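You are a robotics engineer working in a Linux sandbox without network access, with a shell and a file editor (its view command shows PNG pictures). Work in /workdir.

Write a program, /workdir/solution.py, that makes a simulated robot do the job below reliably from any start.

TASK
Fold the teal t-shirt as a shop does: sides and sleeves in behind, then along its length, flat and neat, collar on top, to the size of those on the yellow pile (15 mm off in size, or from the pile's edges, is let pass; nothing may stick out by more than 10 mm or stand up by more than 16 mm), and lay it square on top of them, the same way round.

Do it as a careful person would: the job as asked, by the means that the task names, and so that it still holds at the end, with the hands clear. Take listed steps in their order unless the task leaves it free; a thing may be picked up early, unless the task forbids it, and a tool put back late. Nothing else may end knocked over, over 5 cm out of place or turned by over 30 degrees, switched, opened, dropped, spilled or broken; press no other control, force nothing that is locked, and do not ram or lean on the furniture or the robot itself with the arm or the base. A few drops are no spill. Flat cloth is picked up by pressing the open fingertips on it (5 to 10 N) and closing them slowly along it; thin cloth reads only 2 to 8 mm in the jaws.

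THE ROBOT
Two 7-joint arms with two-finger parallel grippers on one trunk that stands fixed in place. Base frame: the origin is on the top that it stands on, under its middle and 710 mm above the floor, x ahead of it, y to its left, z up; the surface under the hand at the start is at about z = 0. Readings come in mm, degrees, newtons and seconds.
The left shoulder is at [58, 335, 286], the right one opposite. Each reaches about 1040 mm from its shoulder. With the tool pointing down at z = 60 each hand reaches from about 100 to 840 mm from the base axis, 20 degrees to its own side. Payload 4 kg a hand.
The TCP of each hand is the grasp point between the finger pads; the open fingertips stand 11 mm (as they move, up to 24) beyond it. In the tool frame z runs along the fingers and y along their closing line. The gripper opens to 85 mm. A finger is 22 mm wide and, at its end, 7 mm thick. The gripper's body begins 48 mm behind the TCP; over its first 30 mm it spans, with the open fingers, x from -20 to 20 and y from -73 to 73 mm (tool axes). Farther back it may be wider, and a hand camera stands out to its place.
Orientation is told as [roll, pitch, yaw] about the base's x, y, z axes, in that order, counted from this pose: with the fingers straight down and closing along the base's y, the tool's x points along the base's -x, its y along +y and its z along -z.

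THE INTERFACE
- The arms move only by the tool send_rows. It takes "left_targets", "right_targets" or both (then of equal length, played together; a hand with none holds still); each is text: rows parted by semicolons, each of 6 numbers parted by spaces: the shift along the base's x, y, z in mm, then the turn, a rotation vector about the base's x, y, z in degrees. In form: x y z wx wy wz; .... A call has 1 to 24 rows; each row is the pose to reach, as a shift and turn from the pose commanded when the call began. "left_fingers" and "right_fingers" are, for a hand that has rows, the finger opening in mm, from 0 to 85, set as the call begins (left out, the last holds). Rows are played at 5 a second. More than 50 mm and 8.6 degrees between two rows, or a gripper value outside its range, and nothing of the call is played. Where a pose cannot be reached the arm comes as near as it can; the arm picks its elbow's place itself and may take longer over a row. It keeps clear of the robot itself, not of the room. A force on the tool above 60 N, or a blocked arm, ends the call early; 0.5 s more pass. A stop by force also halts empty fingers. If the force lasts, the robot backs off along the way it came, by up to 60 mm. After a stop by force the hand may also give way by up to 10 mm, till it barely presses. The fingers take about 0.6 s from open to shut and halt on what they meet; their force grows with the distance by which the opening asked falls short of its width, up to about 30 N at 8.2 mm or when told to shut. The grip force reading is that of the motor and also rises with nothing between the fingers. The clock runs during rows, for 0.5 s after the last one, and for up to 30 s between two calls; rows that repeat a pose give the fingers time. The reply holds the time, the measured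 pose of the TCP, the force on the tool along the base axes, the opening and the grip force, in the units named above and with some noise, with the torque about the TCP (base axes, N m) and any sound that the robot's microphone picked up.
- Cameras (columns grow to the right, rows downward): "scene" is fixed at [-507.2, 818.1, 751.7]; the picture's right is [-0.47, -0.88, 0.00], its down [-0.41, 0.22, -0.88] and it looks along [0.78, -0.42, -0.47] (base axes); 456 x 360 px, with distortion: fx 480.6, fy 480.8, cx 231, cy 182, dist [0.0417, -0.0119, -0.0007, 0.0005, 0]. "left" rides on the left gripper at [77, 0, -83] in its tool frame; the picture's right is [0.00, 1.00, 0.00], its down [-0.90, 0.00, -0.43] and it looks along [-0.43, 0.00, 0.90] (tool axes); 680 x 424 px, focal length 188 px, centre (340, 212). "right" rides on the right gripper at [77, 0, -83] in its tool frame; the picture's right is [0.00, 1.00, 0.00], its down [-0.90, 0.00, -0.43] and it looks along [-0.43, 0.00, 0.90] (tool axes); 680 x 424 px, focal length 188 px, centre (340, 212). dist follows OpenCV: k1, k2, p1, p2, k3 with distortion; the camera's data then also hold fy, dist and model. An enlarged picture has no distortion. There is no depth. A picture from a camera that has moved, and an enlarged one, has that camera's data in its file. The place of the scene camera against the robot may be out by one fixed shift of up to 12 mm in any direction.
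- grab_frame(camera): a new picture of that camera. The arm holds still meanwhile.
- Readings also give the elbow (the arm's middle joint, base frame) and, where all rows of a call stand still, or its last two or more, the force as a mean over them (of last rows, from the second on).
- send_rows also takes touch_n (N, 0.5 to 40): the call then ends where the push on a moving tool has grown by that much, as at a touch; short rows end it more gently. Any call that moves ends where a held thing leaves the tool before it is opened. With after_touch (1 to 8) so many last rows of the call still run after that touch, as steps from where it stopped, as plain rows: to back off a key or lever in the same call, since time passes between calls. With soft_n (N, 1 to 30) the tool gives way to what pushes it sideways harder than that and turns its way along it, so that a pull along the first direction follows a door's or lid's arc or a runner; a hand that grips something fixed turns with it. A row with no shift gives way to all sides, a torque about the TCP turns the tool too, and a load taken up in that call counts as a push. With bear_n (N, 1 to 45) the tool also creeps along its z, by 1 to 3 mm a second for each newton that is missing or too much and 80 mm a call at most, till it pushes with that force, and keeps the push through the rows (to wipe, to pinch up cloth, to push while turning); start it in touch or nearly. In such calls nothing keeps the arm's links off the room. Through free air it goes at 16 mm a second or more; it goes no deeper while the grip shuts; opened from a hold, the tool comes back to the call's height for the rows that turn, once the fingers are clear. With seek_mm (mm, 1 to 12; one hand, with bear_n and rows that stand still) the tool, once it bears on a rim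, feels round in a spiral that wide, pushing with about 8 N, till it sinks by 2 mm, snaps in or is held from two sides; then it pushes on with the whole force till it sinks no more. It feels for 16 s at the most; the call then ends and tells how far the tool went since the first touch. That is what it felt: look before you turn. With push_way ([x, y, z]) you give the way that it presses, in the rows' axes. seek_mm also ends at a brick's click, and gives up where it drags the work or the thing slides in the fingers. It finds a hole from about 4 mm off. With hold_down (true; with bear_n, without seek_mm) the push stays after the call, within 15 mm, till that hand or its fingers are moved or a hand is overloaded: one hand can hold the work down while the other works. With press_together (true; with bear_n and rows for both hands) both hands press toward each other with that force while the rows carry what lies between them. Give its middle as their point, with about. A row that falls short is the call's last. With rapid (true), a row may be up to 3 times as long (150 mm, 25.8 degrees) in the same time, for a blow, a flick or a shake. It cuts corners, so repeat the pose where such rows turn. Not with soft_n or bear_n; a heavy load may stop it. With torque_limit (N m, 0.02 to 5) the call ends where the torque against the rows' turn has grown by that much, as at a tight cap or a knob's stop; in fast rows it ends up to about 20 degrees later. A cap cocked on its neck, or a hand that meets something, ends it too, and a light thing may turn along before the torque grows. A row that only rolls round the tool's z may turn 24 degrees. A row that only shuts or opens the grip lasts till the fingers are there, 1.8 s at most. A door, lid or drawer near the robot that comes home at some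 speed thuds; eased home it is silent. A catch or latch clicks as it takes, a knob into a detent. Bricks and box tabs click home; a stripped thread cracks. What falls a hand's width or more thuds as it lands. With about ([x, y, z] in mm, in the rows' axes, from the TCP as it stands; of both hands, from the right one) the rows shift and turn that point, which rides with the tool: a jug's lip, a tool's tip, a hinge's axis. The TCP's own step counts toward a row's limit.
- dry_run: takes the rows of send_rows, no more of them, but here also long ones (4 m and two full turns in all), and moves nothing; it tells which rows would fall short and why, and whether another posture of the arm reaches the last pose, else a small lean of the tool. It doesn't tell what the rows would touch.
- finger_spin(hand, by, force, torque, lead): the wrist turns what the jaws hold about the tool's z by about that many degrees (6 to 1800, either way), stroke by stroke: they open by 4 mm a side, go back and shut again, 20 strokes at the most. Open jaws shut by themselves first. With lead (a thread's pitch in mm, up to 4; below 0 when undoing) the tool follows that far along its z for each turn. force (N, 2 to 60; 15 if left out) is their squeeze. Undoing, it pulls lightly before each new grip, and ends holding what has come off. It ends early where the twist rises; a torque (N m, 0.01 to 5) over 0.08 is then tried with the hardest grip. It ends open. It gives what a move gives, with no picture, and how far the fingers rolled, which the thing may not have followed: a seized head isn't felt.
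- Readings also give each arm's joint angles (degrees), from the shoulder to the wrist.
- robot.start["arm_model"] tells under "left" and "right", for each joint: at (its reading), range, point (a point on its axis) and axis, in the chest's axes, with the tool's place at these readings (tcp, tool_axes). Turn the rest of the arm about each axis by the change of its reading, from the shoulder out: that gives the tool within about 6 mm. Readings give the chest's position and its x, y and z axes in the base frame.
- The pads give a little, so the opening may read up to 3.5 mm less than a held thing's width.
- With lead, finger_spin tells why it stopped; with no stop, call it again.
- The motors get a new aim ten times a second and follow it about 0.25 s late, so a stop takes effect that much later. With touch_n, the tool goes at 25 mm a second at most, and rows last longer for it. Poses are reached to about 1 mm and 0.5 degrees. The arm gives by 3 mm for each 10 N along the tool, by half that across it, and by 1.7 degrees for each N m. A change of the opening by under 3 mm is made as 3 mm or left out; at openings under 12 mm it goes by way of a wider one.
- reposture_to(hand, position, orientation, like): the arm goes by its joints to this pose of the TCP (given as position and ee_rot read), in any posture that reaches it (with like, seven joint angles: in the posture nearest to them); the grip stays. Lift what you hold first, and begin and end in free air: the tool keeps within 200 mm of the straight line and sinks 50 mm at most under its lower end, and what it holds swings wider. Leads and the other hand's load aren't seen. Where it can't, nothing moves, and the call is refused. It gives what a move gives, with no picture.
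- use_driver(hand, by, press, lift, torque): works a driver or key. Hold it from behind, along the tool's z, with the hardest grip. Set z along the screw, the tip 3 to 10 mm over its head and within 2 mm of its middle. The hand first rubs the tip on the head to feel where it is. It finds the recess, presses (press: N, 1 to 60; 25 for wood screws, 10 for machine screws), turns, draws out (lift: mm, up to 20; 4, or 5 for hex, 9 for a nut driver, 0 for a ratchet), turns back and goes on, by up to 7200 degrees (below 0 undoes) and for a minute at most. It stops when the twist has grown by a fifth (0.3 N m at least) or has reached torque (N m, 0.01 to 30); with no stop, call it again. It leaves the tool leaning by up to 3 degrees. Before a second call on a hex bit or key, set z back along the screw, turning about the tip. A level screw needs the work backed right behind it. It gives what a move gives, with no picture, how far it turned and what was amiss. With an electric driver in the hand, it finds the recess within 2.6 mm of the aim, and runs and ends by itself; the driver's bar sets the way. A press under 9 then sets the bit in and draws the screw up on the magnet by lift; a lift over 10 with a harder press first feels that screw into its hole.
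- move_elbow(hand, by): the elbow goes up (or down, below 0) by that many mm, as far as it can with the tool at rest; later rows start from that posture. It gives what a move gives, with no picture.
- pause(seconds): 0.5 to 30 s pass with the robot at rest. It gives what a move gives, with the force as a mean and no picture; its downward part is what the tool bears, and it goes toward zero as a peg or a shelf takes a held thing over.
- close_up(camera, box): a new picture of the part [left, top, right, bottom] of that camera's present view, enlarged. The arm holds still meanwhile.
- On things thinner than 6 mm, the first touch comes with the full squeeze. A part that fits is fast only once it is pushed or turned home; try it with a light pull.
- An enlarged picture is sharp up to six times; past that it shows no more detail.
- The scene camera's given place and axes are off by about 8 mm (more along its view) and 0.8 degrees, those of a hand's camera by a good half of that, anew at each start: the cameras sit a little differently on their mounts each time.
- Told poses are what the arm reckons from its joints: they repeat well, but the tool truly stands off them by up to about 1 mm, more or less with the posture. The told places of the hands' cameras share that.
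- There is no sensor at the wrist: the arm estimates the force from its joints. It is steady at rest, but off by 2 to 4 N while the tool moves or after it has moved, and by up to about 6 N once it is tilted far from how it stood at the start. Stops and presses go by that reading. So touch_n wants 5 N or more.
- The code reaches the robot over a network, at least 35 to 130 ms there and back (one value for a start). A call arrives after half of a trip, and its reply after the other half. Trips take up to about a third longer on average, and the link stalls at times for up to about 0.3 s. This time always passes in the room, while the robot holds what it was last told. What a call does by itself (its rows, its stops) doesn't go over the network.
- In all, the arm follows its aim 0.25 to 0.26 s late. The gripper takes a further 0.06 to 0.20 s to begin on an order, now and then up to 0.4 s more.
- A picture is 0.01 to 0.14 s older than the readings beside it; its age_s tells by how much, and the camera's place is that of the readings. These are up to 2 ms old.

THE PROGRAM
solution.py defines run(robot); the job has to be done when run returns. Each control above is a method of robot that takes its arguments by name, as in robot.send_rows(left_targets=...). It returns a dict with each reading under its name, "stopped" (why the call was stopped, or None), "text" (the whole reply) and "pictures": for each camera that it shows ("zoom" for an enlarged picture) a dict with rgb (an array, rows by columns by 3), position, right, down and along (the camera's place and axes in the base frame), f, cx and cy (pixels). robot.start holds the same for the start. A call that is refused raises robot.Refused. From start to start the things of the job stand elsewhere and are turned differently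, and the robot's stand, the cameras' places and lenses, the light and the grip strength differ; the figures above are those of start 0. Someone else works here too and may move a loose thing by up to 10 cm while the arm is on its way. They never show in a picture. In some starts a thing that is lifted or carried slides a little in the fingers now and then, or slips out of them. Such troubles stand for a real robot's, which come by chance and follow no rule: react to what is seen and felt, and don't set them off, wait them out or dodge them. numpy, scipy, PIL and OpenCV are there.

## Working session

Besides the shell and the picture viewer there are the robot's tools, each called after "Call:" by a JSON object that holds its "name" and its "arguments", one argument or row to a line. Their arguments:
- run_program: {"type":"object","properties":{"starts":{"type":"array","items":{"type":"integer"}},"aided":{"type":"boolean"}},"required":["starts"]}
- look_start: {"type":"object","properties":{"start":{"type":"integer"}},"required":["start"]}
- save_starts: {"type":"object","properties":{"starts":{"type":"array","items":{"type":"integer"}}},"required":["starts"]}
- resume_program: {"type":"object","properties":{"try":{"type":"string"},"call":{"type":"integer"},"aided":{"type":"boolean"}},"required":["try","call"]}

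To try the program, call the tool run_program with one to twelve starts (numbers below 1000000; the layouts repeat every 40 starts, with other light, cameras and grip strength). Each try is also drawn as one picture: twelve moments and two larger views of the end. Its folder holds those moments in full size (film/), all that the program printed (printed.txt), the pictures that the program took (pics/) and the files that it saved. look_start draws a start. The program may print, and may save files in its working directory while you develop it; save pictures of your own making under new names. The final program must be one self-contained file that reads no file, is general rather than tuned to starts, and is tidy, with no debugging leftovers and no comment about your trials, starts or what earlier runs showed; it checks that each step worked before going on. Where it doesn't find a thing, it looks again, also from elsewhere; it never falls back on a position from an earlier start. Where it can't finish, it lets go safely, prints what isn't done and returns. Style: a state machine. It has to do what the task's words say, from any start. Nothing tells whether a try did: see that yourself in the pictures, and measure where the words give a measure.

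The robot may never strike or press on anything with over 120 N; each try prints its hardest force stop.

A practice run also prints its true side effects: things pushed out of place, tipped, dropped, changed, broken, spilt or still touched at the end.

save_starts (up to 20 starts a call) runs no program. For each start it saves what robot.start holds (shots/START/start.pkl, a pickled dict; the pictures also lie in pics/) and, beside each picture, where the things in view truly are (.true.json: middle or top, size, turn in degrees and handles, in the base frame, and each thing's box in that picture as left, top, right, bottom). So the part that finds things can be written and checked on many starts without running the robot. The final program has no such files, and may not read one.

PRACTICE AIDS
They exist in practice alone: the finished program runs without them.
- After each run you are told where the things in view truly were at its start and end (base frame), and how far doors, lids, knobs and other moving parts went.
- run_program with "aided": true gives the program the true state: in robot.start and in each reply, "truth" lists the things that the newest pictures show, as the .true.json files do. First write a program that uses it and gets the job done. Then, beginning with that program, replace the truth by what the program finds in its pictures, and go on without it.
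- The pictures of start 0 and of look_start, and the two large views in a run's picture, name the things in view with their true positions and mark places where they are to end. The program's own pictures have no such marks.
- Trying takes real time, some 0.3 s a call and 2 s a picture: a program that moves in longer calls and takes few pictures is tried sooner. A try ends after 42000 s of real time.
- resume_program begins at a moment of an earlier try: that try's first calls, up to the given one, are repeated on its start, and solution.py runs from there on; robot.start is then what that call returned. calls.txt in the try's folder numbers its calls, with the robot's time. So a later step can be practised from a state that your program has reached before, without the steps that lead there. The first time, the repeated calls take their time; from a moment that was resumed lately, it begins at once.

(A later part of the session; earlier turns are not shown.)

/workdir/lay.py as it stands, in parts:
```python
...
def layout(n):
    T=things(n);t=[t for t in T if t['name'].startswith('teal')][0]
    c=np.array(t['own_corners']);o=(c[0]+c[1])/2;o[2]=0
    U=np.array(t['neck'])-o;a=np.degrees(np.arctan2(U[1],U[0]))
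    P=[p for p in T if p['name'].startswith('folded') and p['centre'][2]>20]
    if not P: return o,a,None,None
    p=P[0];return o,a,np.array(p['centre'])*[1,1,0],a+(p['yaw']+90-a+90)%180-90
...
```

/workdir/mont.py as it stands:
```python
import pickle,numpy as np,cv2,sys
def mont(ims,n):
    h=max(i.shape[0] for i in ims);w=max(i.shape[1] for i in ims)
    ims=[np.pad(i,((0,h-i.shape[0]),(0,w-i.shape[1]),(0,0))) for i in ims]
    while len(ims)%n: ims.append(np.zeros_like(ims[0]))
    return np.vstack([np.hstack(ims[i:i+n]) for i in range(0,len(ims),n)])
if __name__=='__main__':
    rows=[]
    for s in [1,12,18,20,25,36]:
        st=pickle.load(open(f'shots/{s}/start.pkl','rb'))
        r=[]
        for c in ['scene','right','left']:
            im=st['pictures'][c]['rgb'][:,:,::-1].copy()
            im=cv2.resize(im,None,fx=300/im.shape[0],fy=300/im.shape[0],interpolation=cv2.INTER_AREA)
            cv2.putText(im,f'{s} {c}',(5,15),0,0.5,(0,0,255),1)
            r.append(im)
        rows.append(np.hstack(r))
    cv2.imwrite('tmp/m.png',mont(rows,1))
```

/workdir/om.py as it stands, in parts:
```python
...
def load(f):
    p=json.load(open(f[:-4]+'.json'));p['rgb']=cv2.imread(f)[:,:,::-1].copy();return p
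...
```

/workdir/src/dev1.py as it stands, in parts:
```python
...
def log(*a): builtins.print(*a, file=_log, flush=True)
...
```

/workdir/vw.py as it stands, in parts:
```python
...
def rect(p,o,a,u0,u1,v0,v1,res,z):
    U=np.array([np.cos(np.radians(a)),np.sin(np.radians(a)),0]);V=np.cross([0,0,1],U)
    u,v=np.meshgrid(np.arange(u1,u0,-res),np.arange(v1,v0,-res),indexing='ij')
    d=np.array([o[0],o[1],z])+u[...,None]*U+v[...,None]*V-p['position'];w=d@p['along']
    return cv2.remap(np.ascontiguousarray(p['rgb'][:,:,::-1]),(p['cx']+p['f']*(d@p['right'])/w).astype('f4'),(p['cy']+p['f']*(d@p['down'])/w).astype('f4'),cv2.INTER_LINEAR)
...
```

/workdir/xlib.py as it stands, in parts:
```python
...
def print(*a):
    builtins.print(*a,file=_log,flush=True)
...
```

View /workdir/tmp/m.png

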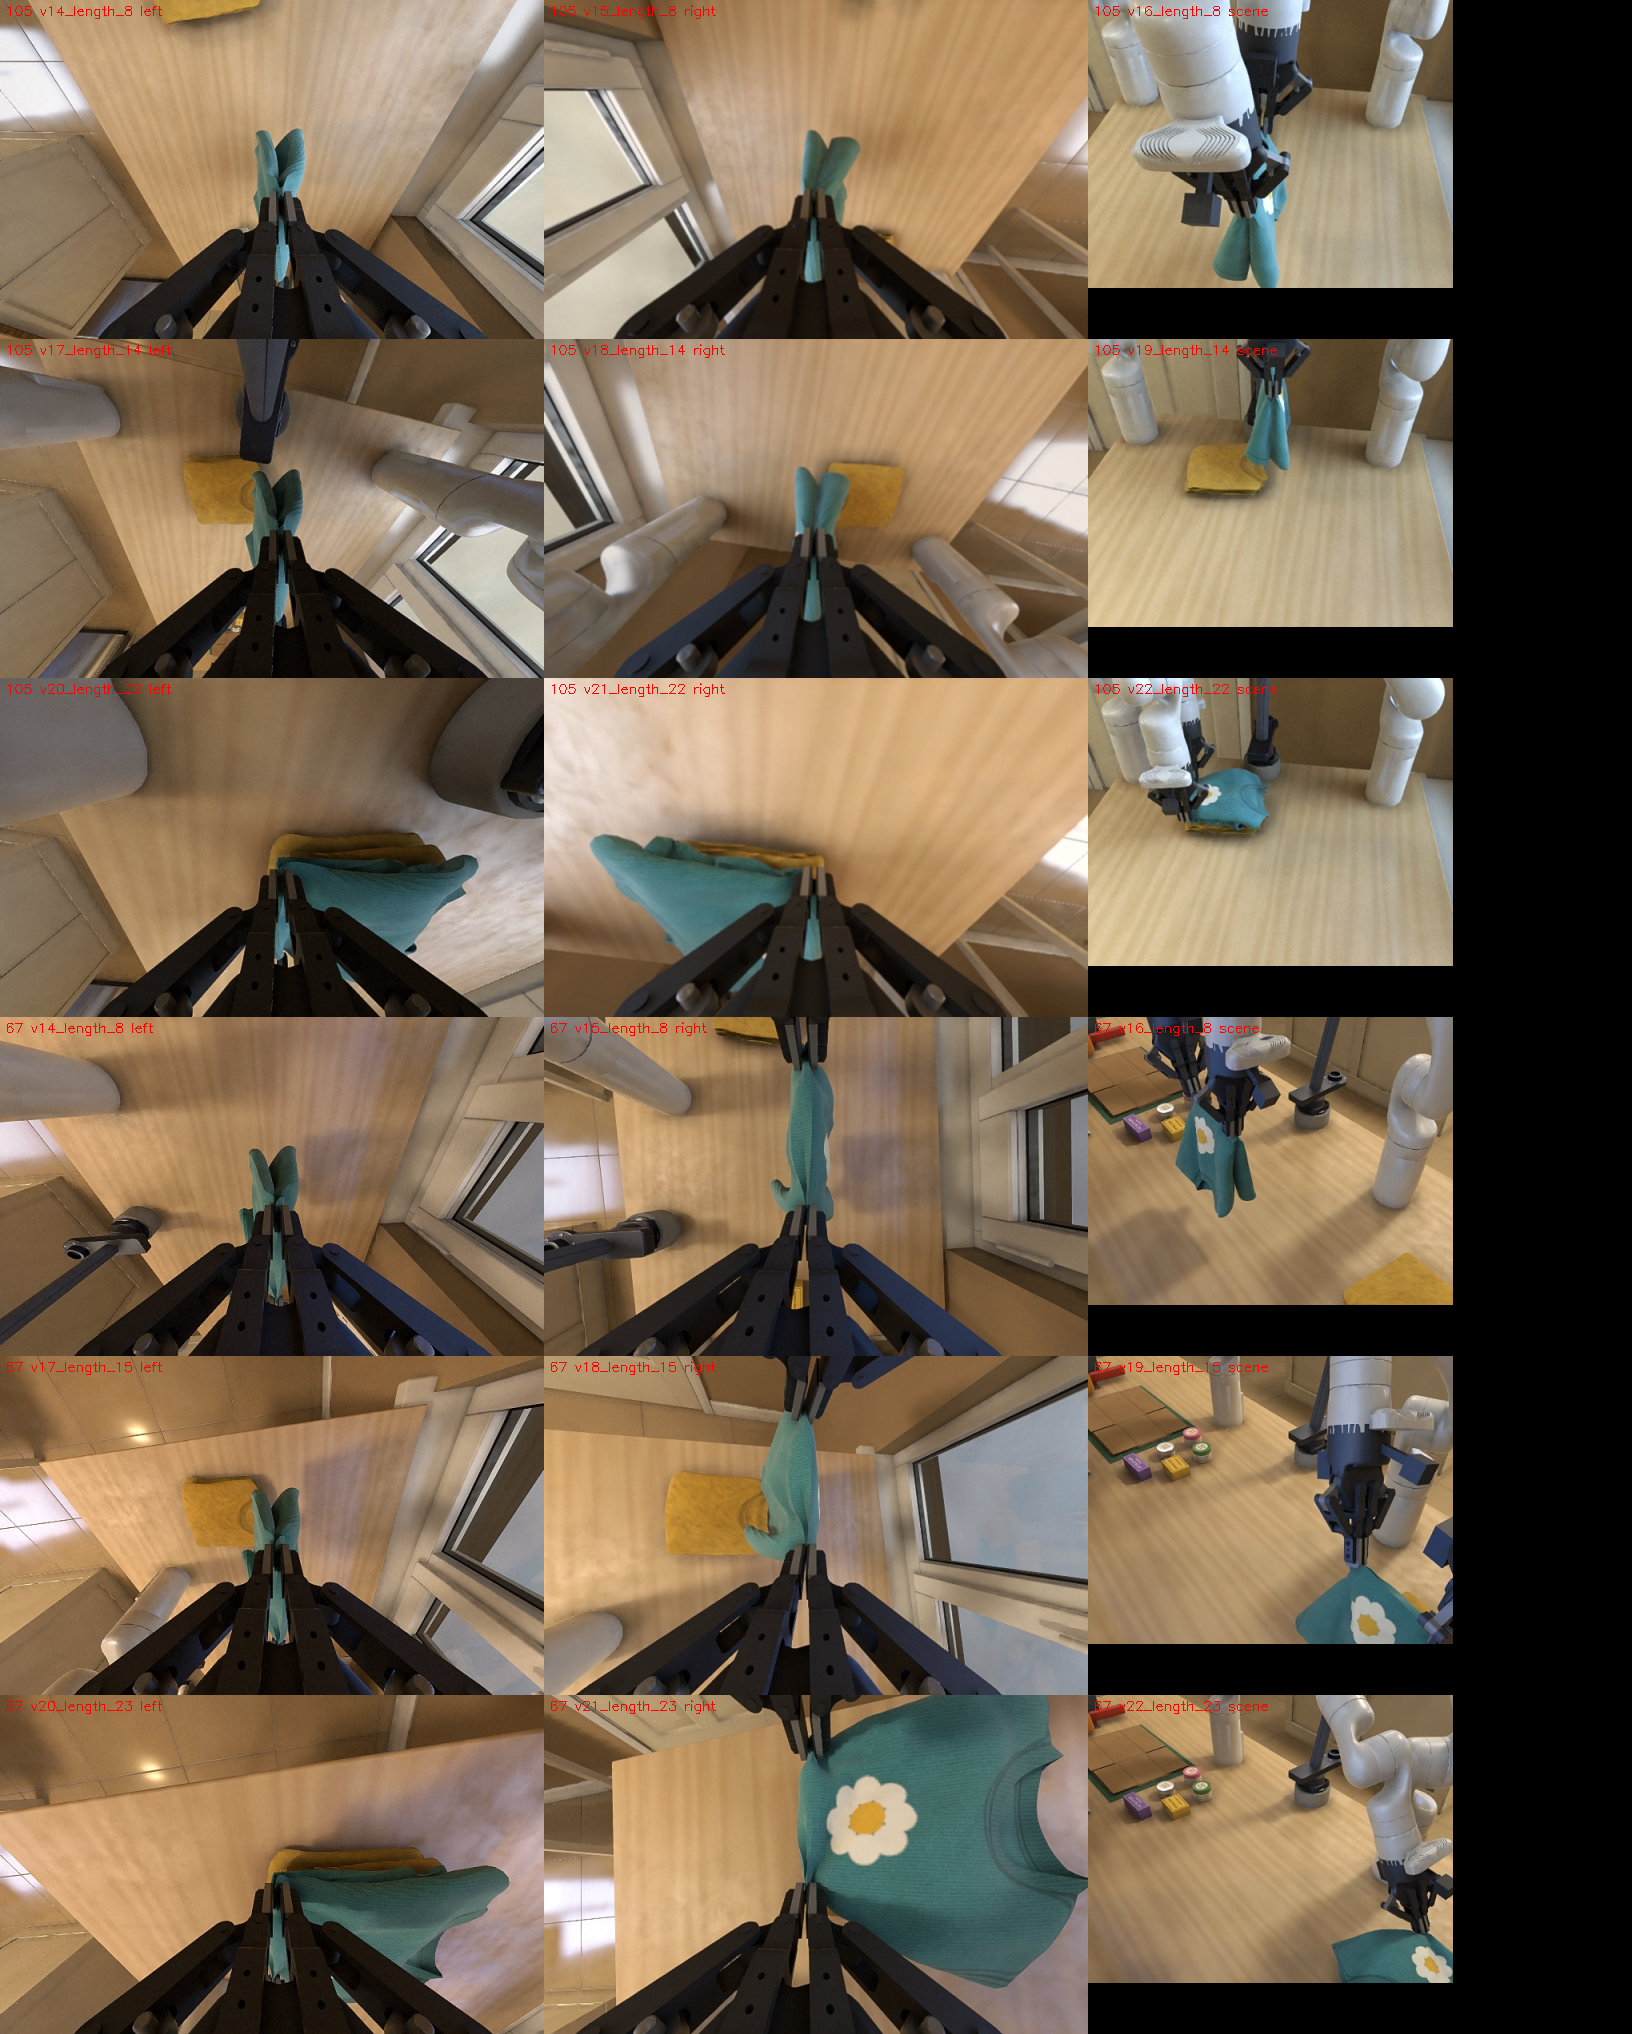

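```bash
cd /workdir; cat > tq.py <<'E'
import sys,ast,glob,re,numpy as np
for a in sys.argv[1:]:
  for d in sorted(glob.glob('runs/'+a)):
    L=open(d+'/log.txt').read().split('\n');print(d);hands={};seen=False
    for i,l in enumerate(L):
        if l.startswith('look strip'): seen=True;strip=ast.literal_eval(L[i+1][5:])
        if not seen: continue
        m=re.match(r'\s+(left|right) (\[.*?\])',l)
        if m: hands[m[1]]=np.array(ast.literal_eval(m[2]))
        t=None
        if l.startswith('shut'): shut=i
        if len(hands)==2 and m and m[1]=='right' and L[i-2].startswith('shut'): t=strip
        if l.startswith('   T {') and L[i-1].startswith('     model'): t=ast.literal_eval(l[5:])
        if t:
            o=(hands['left']+hands['right'])/2;V=(hands['left']-hands['right'])*[1,1,0];V/=np.linalg.norm(V)
            if (np.array(strip['own_corners'][0])-strip['own_corners'][1])@V<0 and t is strip: sg=-1
            elif t is strip: sg=1
            V=V*sg;U=np.cross(V,[0,0,1])
            f=lambda p:'(%4.0f %4.0f %4.0f)'%((p-o)@U,(p-o)@V,p[2]-o[2])
            print('  out',*[f(np.array(p)) for p in t['corners']],' own',*[f(np.array(p)) for p in t['own_corners']],'neck',f(np.array(t['neck'])))
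E
python3 tq.py 010_start105 010_start67 010_start40 010_start6 010_start53 010_start52
```

```text
runs/010_start105
  out (-175  -75  -17) ( 216  -52  -19) ( 189   82  -19) (-177   87  -12)  own (-180   37  -24) (-182  -11  -25) (  93   59  -26) ( 117  -41  -22) neck ( 200   -4  -25)
  out (  42  -89 -194) (  41   78 -187) ( -41   73 -180) ( -51  -75 -170)  own ( -18   43 -190) (  -7  -66 -195) ( -18   17 -179) (  16  -22 -147) neck (  14    2 -204)
  out ( -52  -82 -171) (  34  -90 -196) (  49   76 -186) ( -40   71 -181)  own ( -15   44 -191) ( -16  -71 -194) ( -20   15 -182) (  11  -23 -147) neck (  11    2 -205)
  out (  -0  -67  -19) ( 166 -100  -15) ( 160   90  -23) (  -2   84  -24)  own ( 122   50  -12) ( 125  -92  -16) ( 155   17  -29) ( 126  -27   -6) neck ( 175   -5  -28)
runs/010_start67
  out ( 204  -66  -18) ( 187   84  -18) (-176   80  -20) (-173  -84  -21)  own (-181   37  -25) (-179  -17  -25) ( 105   67  -26) ( 124  -27  -22) neck ( 201   -2  -25)
  out (  44 -107 -186) (  49   80 -190) ( -35   75 -184) ( -59  -62 -178)  own ( -14   50 -193) ( -31  -68 -196) ( -14  -36 -206) (   6  -13 -151) neck (  11    8 -209)
  out (  57 -105 -182) (  51   80 -190) ( -32   76 -185) ( -41  -70 -186)  own (  -9   52 -194) ( -22  -75 -197) (  -2  -50 -207) (  10  -13 -152) neck (  15    7 -210)
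  out ( 151 -131  -36) ( 166   94  -17) (  -2   86  -26) (  -3  -67  -30)  own ( 136   66  -21) ( 129  -76  -32) ( 185  -59  -29) ( 126  -17  -18) neck ( 180    2  -31)
runs/010_start40
  out (-175  -78  -22) ( 197  -76  -23) ( 191   80  -21) (-177   73  -14)  own (-177   15  -27) (-177  -13  -28) ( 123   69  -28) ( 120  -34  -24) neck ( 200   -5  -27)
  out ( -65  -83 -190) (  27 -111 -200) (  50   92 -191) ( -41   82 -180)  own ( -18   38 -191) ( -57  -89 -196) (  -8  -33 -212) (  -0   -4 -172) neck (  15   18 -214)
  out (  43 -111 -196) (  61   92 -187) ( -33   80 -182) ( -57  -75 -189)  own (  -7   38 -191) ( -50  -82 -194) (   1  -41 -212) (   7   -2 -172) neck (  27   19 -213)
  out ( 144 -131  -46) ( 163  102  -20) (   1   86  -14) ( -15  -72  -30)  own ( 143   35  -18) ( 115 -100  -42) ( 171  -61  -31) ( 151   -3  -24) neck ( 178   -1  -31)
runs/010_start6
  out (-178  -80  -25) ( 216  -56  -20) ( 188   77  -21) (-177   69  -25)  own (-178   15  -26) (-180   -2  -26) ( 112   83  -27) ( 116  -43  -23) neck ( 200   -9  -26)
  out (  32  -87 -197) (  31   94 -185) ( -40   74 -181) ( -55  -71 -173)  own ( -19   38 -189) ( -16  -30 -197) ( -10   35 -179) (   7  -14 -165) neck (  21   -6 -206)
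  out ( -11  -76 -169) (  85  -95 -166) (  34   84 -184) ( -32   62 -182)  own (  -5   41 -191) (  20  -36 -189) (   6    9 -175) (  23   -2 -169) neck (  50  -28 -190)
  out (   2  -69  -23) ( 171 -101  -23) ( 154  110  -28) (  -1   79  -26)  own ( 132   50  -23) ( 162  -34  -29) ( 146   22  -32) ( 155    8  -21) neck ( 180   -5  -31)
runs/010_start53
  out (-177  -77  -22) ( 198  -74  -20) ( 188   81  -19) (-172   77  -27)  own (-178   44  -27) (-177  -10  -27) ( 113   60  -28) ( 126  -40  -24) neck ( 200   -4  -27)
  out ( -59  -68 -168) (  35  -76 -202) (  29  100 -171) ( -45   82 -177)  own ( -16   72 -190) ( -12  -33 -188) ( -23   30 -164) (  15    1 -165) neck (  22    6 -208)
  out ( -36  -67 -171) (  63  -74 -193) (  39   96 -168) ( -36   78 -180)  own (  -6   68 -191) (   6  -29 -187) ( -17   24 -165) (  21   -3 -162) neck (  34    4 -205)
  out ( 139 -109  -39) ( 161   67  -23) (  -2   83  -28) ( -31  -67  -19)  own ( 144   51  -25) ( 102  -54  -19) ( 117   17  -26) ( 119  -26  -20) neck ( 161  -30  -31)
runs/010_start52
  out (-175  -78  -24) ( 198  -67  -19) ( 182   80  -20) (-179   73  -24)  own (-174   17  -24) (-176  -10  -24) ( 117   72  -23) ( 121  -47  -21) neck ( 201    2  -24)
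  out ( -64  -76 -172) (  36  -95 -194) (  36   82 -190) ( -62   75 -177)  own ( -40   40 -185) ( -18  -69 -197) ( -14    8 -182) (   7  -12 -173) neck (  25   -4 -217)
  out ( -58  -78 -174) (  42  -97 -190) (  46   80 -188) ( -55   74 -180)  own ( -34   41 -186) ( -13  -73 -196) (  -7    4 -184) (  11  -11 -174) neck (  35   -7 -216)
  out (  -2  -72  -18) ( 157 -115  -24) ( 159   93  -16) (   0   72  -27)  own ( 112   40  -23) ( 144  -86  -30) ( 149   -1  -29) ( 141  -15  -21) neck ( 183   -8  -30)
```

```bash
cd /workdir; python3 - <<'E'
import glob,pickle,cv2,numpy as np,lay
from vw import rect
from mont import mont
ims=[]
for d in sorted(glob.glob('runs/010_*')):
    n=int(d.split('start')[-1]);o,a,p,b=lay.layout(n)
    r=pickle.load(open(d+'/v09_pilez.pkl','rb'));res=.7
    im=rect(r['pic'],p,b,-135,135,-130,130,res,38)
    cv2.rectangle(im,(int(40/res),int(35.5/res)),(int(220/res),int(234.5/res)),(0,0,255),1)
    U=np.array([np.cos(np.radians(b)),np.sin(np.radians(b)),0]);e=np.array(r['pic']['position'])-p
    cv2.putText(im,'%d %s cam %d %d %d'%(n,r['hand'],e@U,e@np.cross([0,0,1],U),e[2]),(5,15),0,.5,(0,0,255),1);ims.append(im)
cv2.imwrite('tmp/m.png',mont(ims,4))
E
```

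```text
(no output)
```

View /workdir/tmp/m.png

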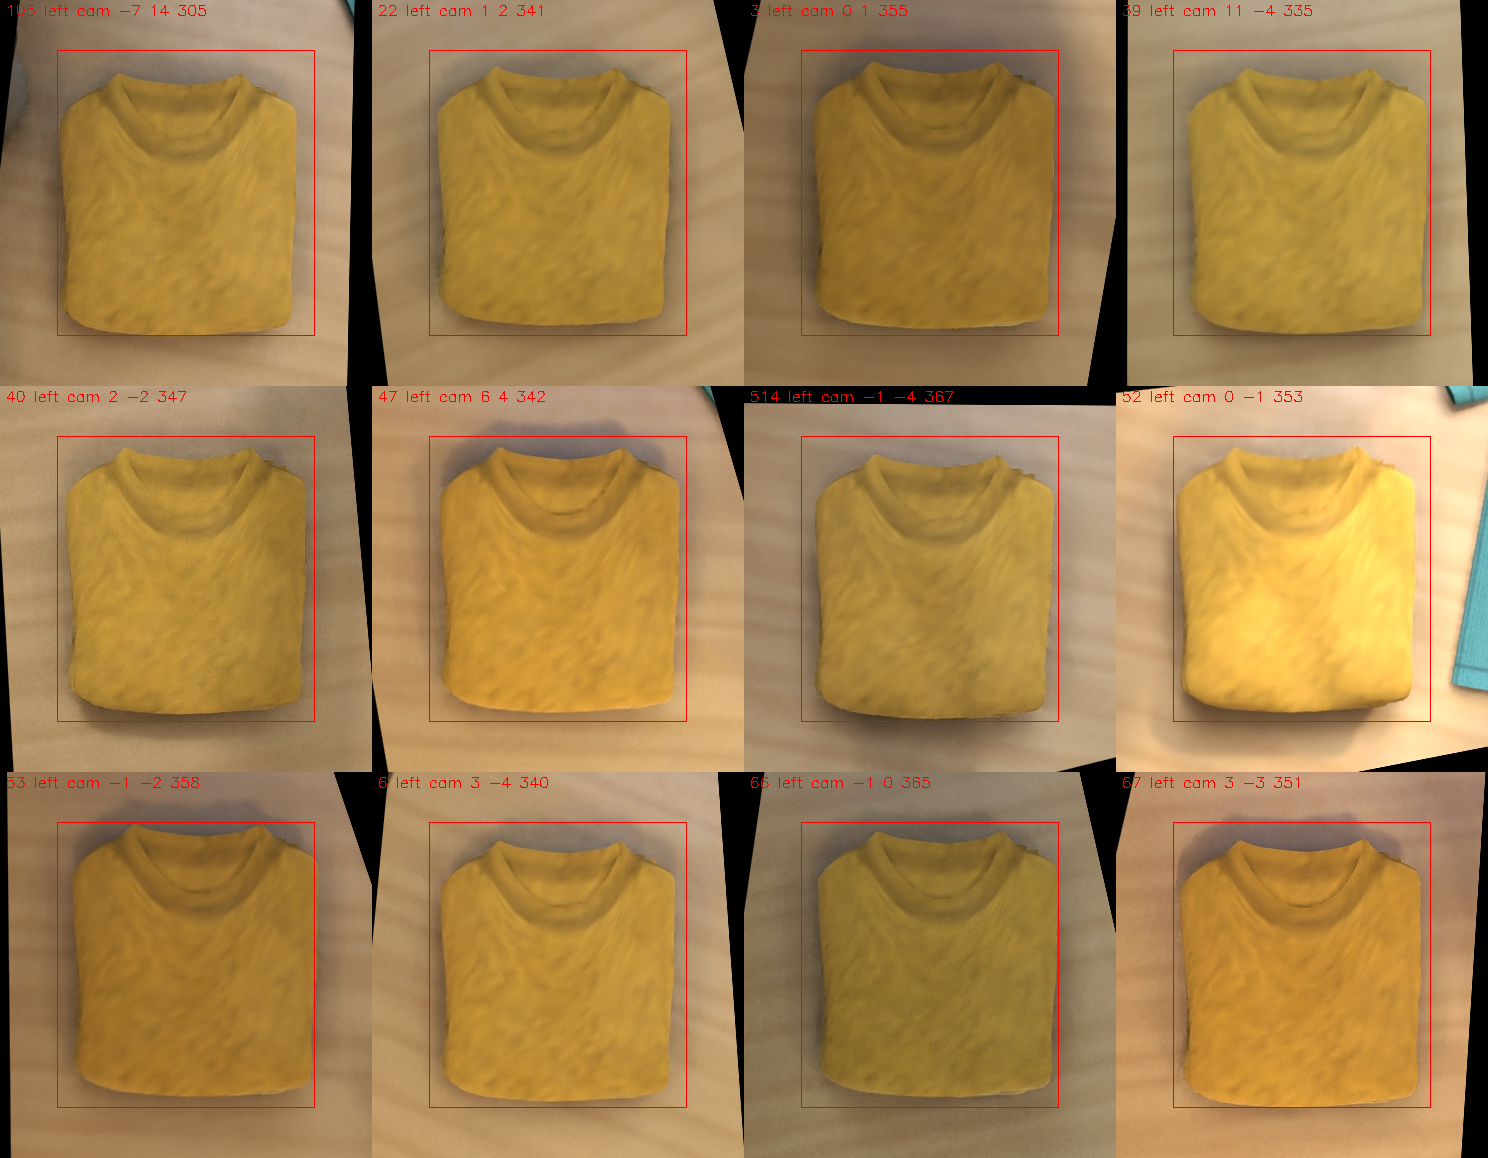

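```bash
cd /workdir; python3 - <<'E'
import glob,pickle,cv2,numpy as np,lay
from vw import rect
def meas(im):
    b,g,r=np.moveaxis(cv2.GaussianBlur(im.astype('f4'),(0,0),1),-1,0);m=(r+g+b)/3+8
    return ((g+b)/2-r)/m,(g-b)/m,(r-g)/m
q=lambda x:'%5.2f %5.2f %5.2f'%tuple(np.percentile(x,[1,50,99]))
for d in sorted(glob.glob('runs/010_*')):
    n=int(d.split('start')[-1]);o,a,p,b=lay.layout(n)
    im=rect(pickle.load(open(d+'/v09_pilez.pkl','rb'))['pic'],p,b,-120,120,-110,110,1,38);t,y,w=meas(im)
    ins=np.zeros(im.shape[:2],bool);ins[50:195,40:180]=1;out=np.ones_like(ins);out[22:222,18:202]=0;out&=im.sum(-1)>0
    im2=rect(pickle.load(open(d+'/v01_flatz.pkl','rb'))['pic'],o,a,0,200,-200,200,1,3);t2,y2,w2=meas(im2)
    print('%4d'%n,'yellow g-b',q(y[ins]),'r-g',q(w[ins]),'| table g-b',q(y[out]),'r-g',q(w[out]),'teal',q(t[out]),'| shirt teal',q(t2[20:180,70:330]),'g-b',q(y2[20:180,70:330]))
E
```

```text
 105 yellow g-b  0.53  0.60  0.64 r-g  0.27  0.30  0.33 | table g-b  0.12  0.22  0.31 r-g  0.12  0.19  0.30 teal -0.46 -0.30 -0.19 | shirt teal  0.42  0.44  0.46 g-b -0.01  0.01  0.02
  22 yellow g-b  0.58  0.63  0.67 r-g  0.29  0.31  0.33 | table g-b  0.16  0.27  0.33 r-g  0.14  0.19  0.25 teal -0.41 -0.32 -0.22 | shirt teal  0.44  0.47  0.50 g-b -0.04 -0.01  0.02
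   3 yellow g-b  0.57  0.63  0.67 r-g  0.32  0.34  0.36 | table g-b  0.10  0.27  0.32 r-g  0.15  0.21  0.26 teal -0.42 -0.35 -0.20 | shirt teal  0.45  0.46  0.48 g-b -0.01  0.00  0.01
  39 yellow g-b  0.56  0.62  0.65 r-g  0.23  0.26  0.27 | table g-b  0.16  0.26  0.31 r-g  0.10  0.15  0.24 teal -0.39 -0.27 -0.18 | shirt teal  0.41  0.43  0.45 g-b  0.01  0.02  0.05
  40 yellow g-b  0.57  0.62  0.65 r-g  0.29  0.31  0.33 | table g-b  0.19  0.26  0.31 r-g  0.16  0.19  0.26 teal -0.42 -0.33 -0.26 | shirt teal  0.43  0.47  0.50 g-b -0.03 -0.01  0.03
  47 yellow g-b  0.57  0.64  0.68 r-g  0.35  0.38  0.40 | table g-b  0.07  0.29  0.35 r-g  0.14  0.25  0.30 teal -0.47 -0.39 -0.18 | shirt teal  0.42  0.46  0.50 g-b -0.03  0.01  0.05
 514 yellow g-b  0.50  0.57  0.60 r-g  0.25  0.27  0.30 | table g-b  0.10  0.19  0.24 r-g  0.10  0.16  0.23 teal -0.35 -0.25 -0.16 | shirt teal  0.43  0.45  0.47 g-b -0.05 -0.03 -0.01
  52 yellow g-b  0.55  0.61  0.65 r-g  0.12  0.31  0.34 | table g-b  0.15  0.24  0.29 r-g  0.06  0.18  0.28 teal -0.42 -0.30 -0.17 | shirt teal  0.48  0.51  0.53 g-b -0.06 -0.05 -0.02
  53 yellow g-b  0.56  0.63  0.66 r-g  0.35  0.39  0.42 | table g-b  0.09  0.28  0.35 r-g  0.14  0.26  0.32 teal -0.49 -0.39 -0.19 | shirt teal  0.42  0.44  0.47 g-b -0.02  0.01  0.05
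   6 yellow g-b  0.57  0.63  0.67 r-g  0.31  0.34  0.37 | table g-b  0.15  0.29  0.33 r-g  0.15  0.22  0.27 teal -0.43 -0.36 -0.22 | shirt teal  0.48  0.51  0.53 g-b -0.06 -0.03 -0.00
  66 yellow g-b  0.54  0.61  0.65 r-g  0.25  0.28  0.31 | table g-b  0.13  0.24  0.30 r-g  0.11  0.16  0.23 teal -0.38 -0.28 -0.18 | shirt teal  0.48  0.50  0.53 g-b -0.07 -0.05 -0.02
  67 yellow g-b  0.58  0.64  0.67 r-g  0.40  0.42  0.45 | table g-b  0.11  0.29  0.34 r-g  0.22  0.28  0.33 teal -0.50 -0.42 -0.28 | shirt teal  0.39  0.41  0.43 g-b  0.03  0.05  0.07
```

```bash
cd /workdir; python3 - <<'E'
import glob,pickle,cv2,numpy as np,lay
from vw import rect
def meas(im):
    b,g,r=np.moveaxis(cv2.GaussianBlur(im.astype('f4'),(0,0),1),-1,0);m=(r+g+b)/3+8
    return ((g+b)/2-r)/m,(g-b)/m
def align(ms):
    ref=np.mean(ms,0).astype('f4')
    for it in range(2):
        out=[]
        for m in ms:
            W=np.eye(2,3,dtype='f4');_,W=cv2.findTransformECC(cv2.GaussianBlur(ref,(0,0),4),cv2.GaussianBlur(m,(0,0),4),W,cv2.MOTION_EUCLIDEAN)
            out.append(cv2.warpAffine(m,W,m.shape[::-1],flags=cv2.INTER_LINEAR|cv2.WARP_INVERSE_MAP))
        ref=np.mean(out,0).astype('f4')
    return ref
def fill(m):
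    c=max(cv2.findContours(m.astype('u1'),cv2.RETR_EXTERNAL,cv2.CHAIN_APPROX_NONE)[0],key=cv2.contourArea);o=np.zeros(m.shape,'u1');cv2.drawContours(o,[c],-1,1,-1);return o.astype('f4'),c
S=[];P=[];res=.5
for d in sorted(glob.glob('runs/010_*')):
    n=int(d.split('start')[-1]);o,a,p,b=lay.layout(n)
    P.append(fill(meas(rect(pickle.load(open(d+'/v09_pilez.pkl','rb'))['pic'],p,b,-120,120,-110,110,res,30))[1]>.45)[0])
    for k in (1,3,5,7): S.append(fill(meas(rect(pickle.load(open(d+'/v%02d_flatz.pkl'%k,'rb'))['pic'],o,a,-30,430,-260,260,res,3))[0]>.1)[0])
ims=[]
for ms,u1,v1,eps in((S,430,260,2.0),(P,120,110,2.2)):
    ref=align(ms);m,c=fill(ref>.5);q=cv2.approxPolyDP(c,eps,True)[:,0]
    print([(round(u1-y*res,1),round(v1-x*res,1)) for x,y in q.tolist()]);ims.append(cv2.resize((ref*255).astype('u1'),None,fx=.6,fy=.6))
    print(np.std([x.sum() for x in ms])/np.mean([x.sum() for x in ms]),ref.sum()*res*res)
H=max(i.shape[0] for i in ims);cv2.imwrite('tmp/m.png',np.hstack([np.pad(i,((0,H-i.shape[0]),(0,0))) for i in ims]))
E
```

```text
[(301.0, 234.0), (297.0, 236.5), (291.0, 235.0), (218.0, 189.0), (218.0, 183.0), (231.0, 154.0), (229.5, 150.5), (217.5, 149.0), (2.0, 149.0), (0.5, 143.5), (0.0, -140.5), (2.5, -148.0), (228.0, -149.5), (231.0, -151.0), (231.0, -153.5), (218.0, -181.5), (217.0, -187.0), (219.5, -190.0), (293.0, -235.5), (298.5, -234.5), (307.0, -226.0), (331.0, -185.5), (348.5, -152.0), (388.0, -60.0), (397.0, -51.0), (397.0, -48.5), (389.5, -38.5), (383.5, -10.5), (383.5, 10.0), (385.5, 24.0), (389.5, 38.5), (396.5, 47.5), (397.0, 51.0), (387.5, 61.0), (355.5, 138.5), (338.0, 174.0), (311.0, 222.0)]
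0.019624583 127050.7
[(72.0, 72.5), (61.5, 82.0), (55.0, 84.5), (-25.0, 80.0), (-74.5, 83.5), (-80.5, 81.0), (-90.0, 68.5), (-93.0, 59.0), (-98.5, 5.0), (-97.5, -22.5), (-94.0, -45.5), (-94.5, -57.5), (-89.0, -78.0), (-86.0, -80.5), (-77.5, -82.5), (-56.5, -81.5), (-10.5, -85.5), (61.5, -86.0), (70.0, -82.5), (75.0, -73.0), (79.0, -70.5), (78.5, -64.5), (82.0, -62.0), (82.5, -56.0), (91.5, -47.0), (86.0, -30.5), (83.5, -14.0), (85.0, 15.0), (91.5, 43.0), (82.0, 53.0)]
0.026027903 29537.578
```

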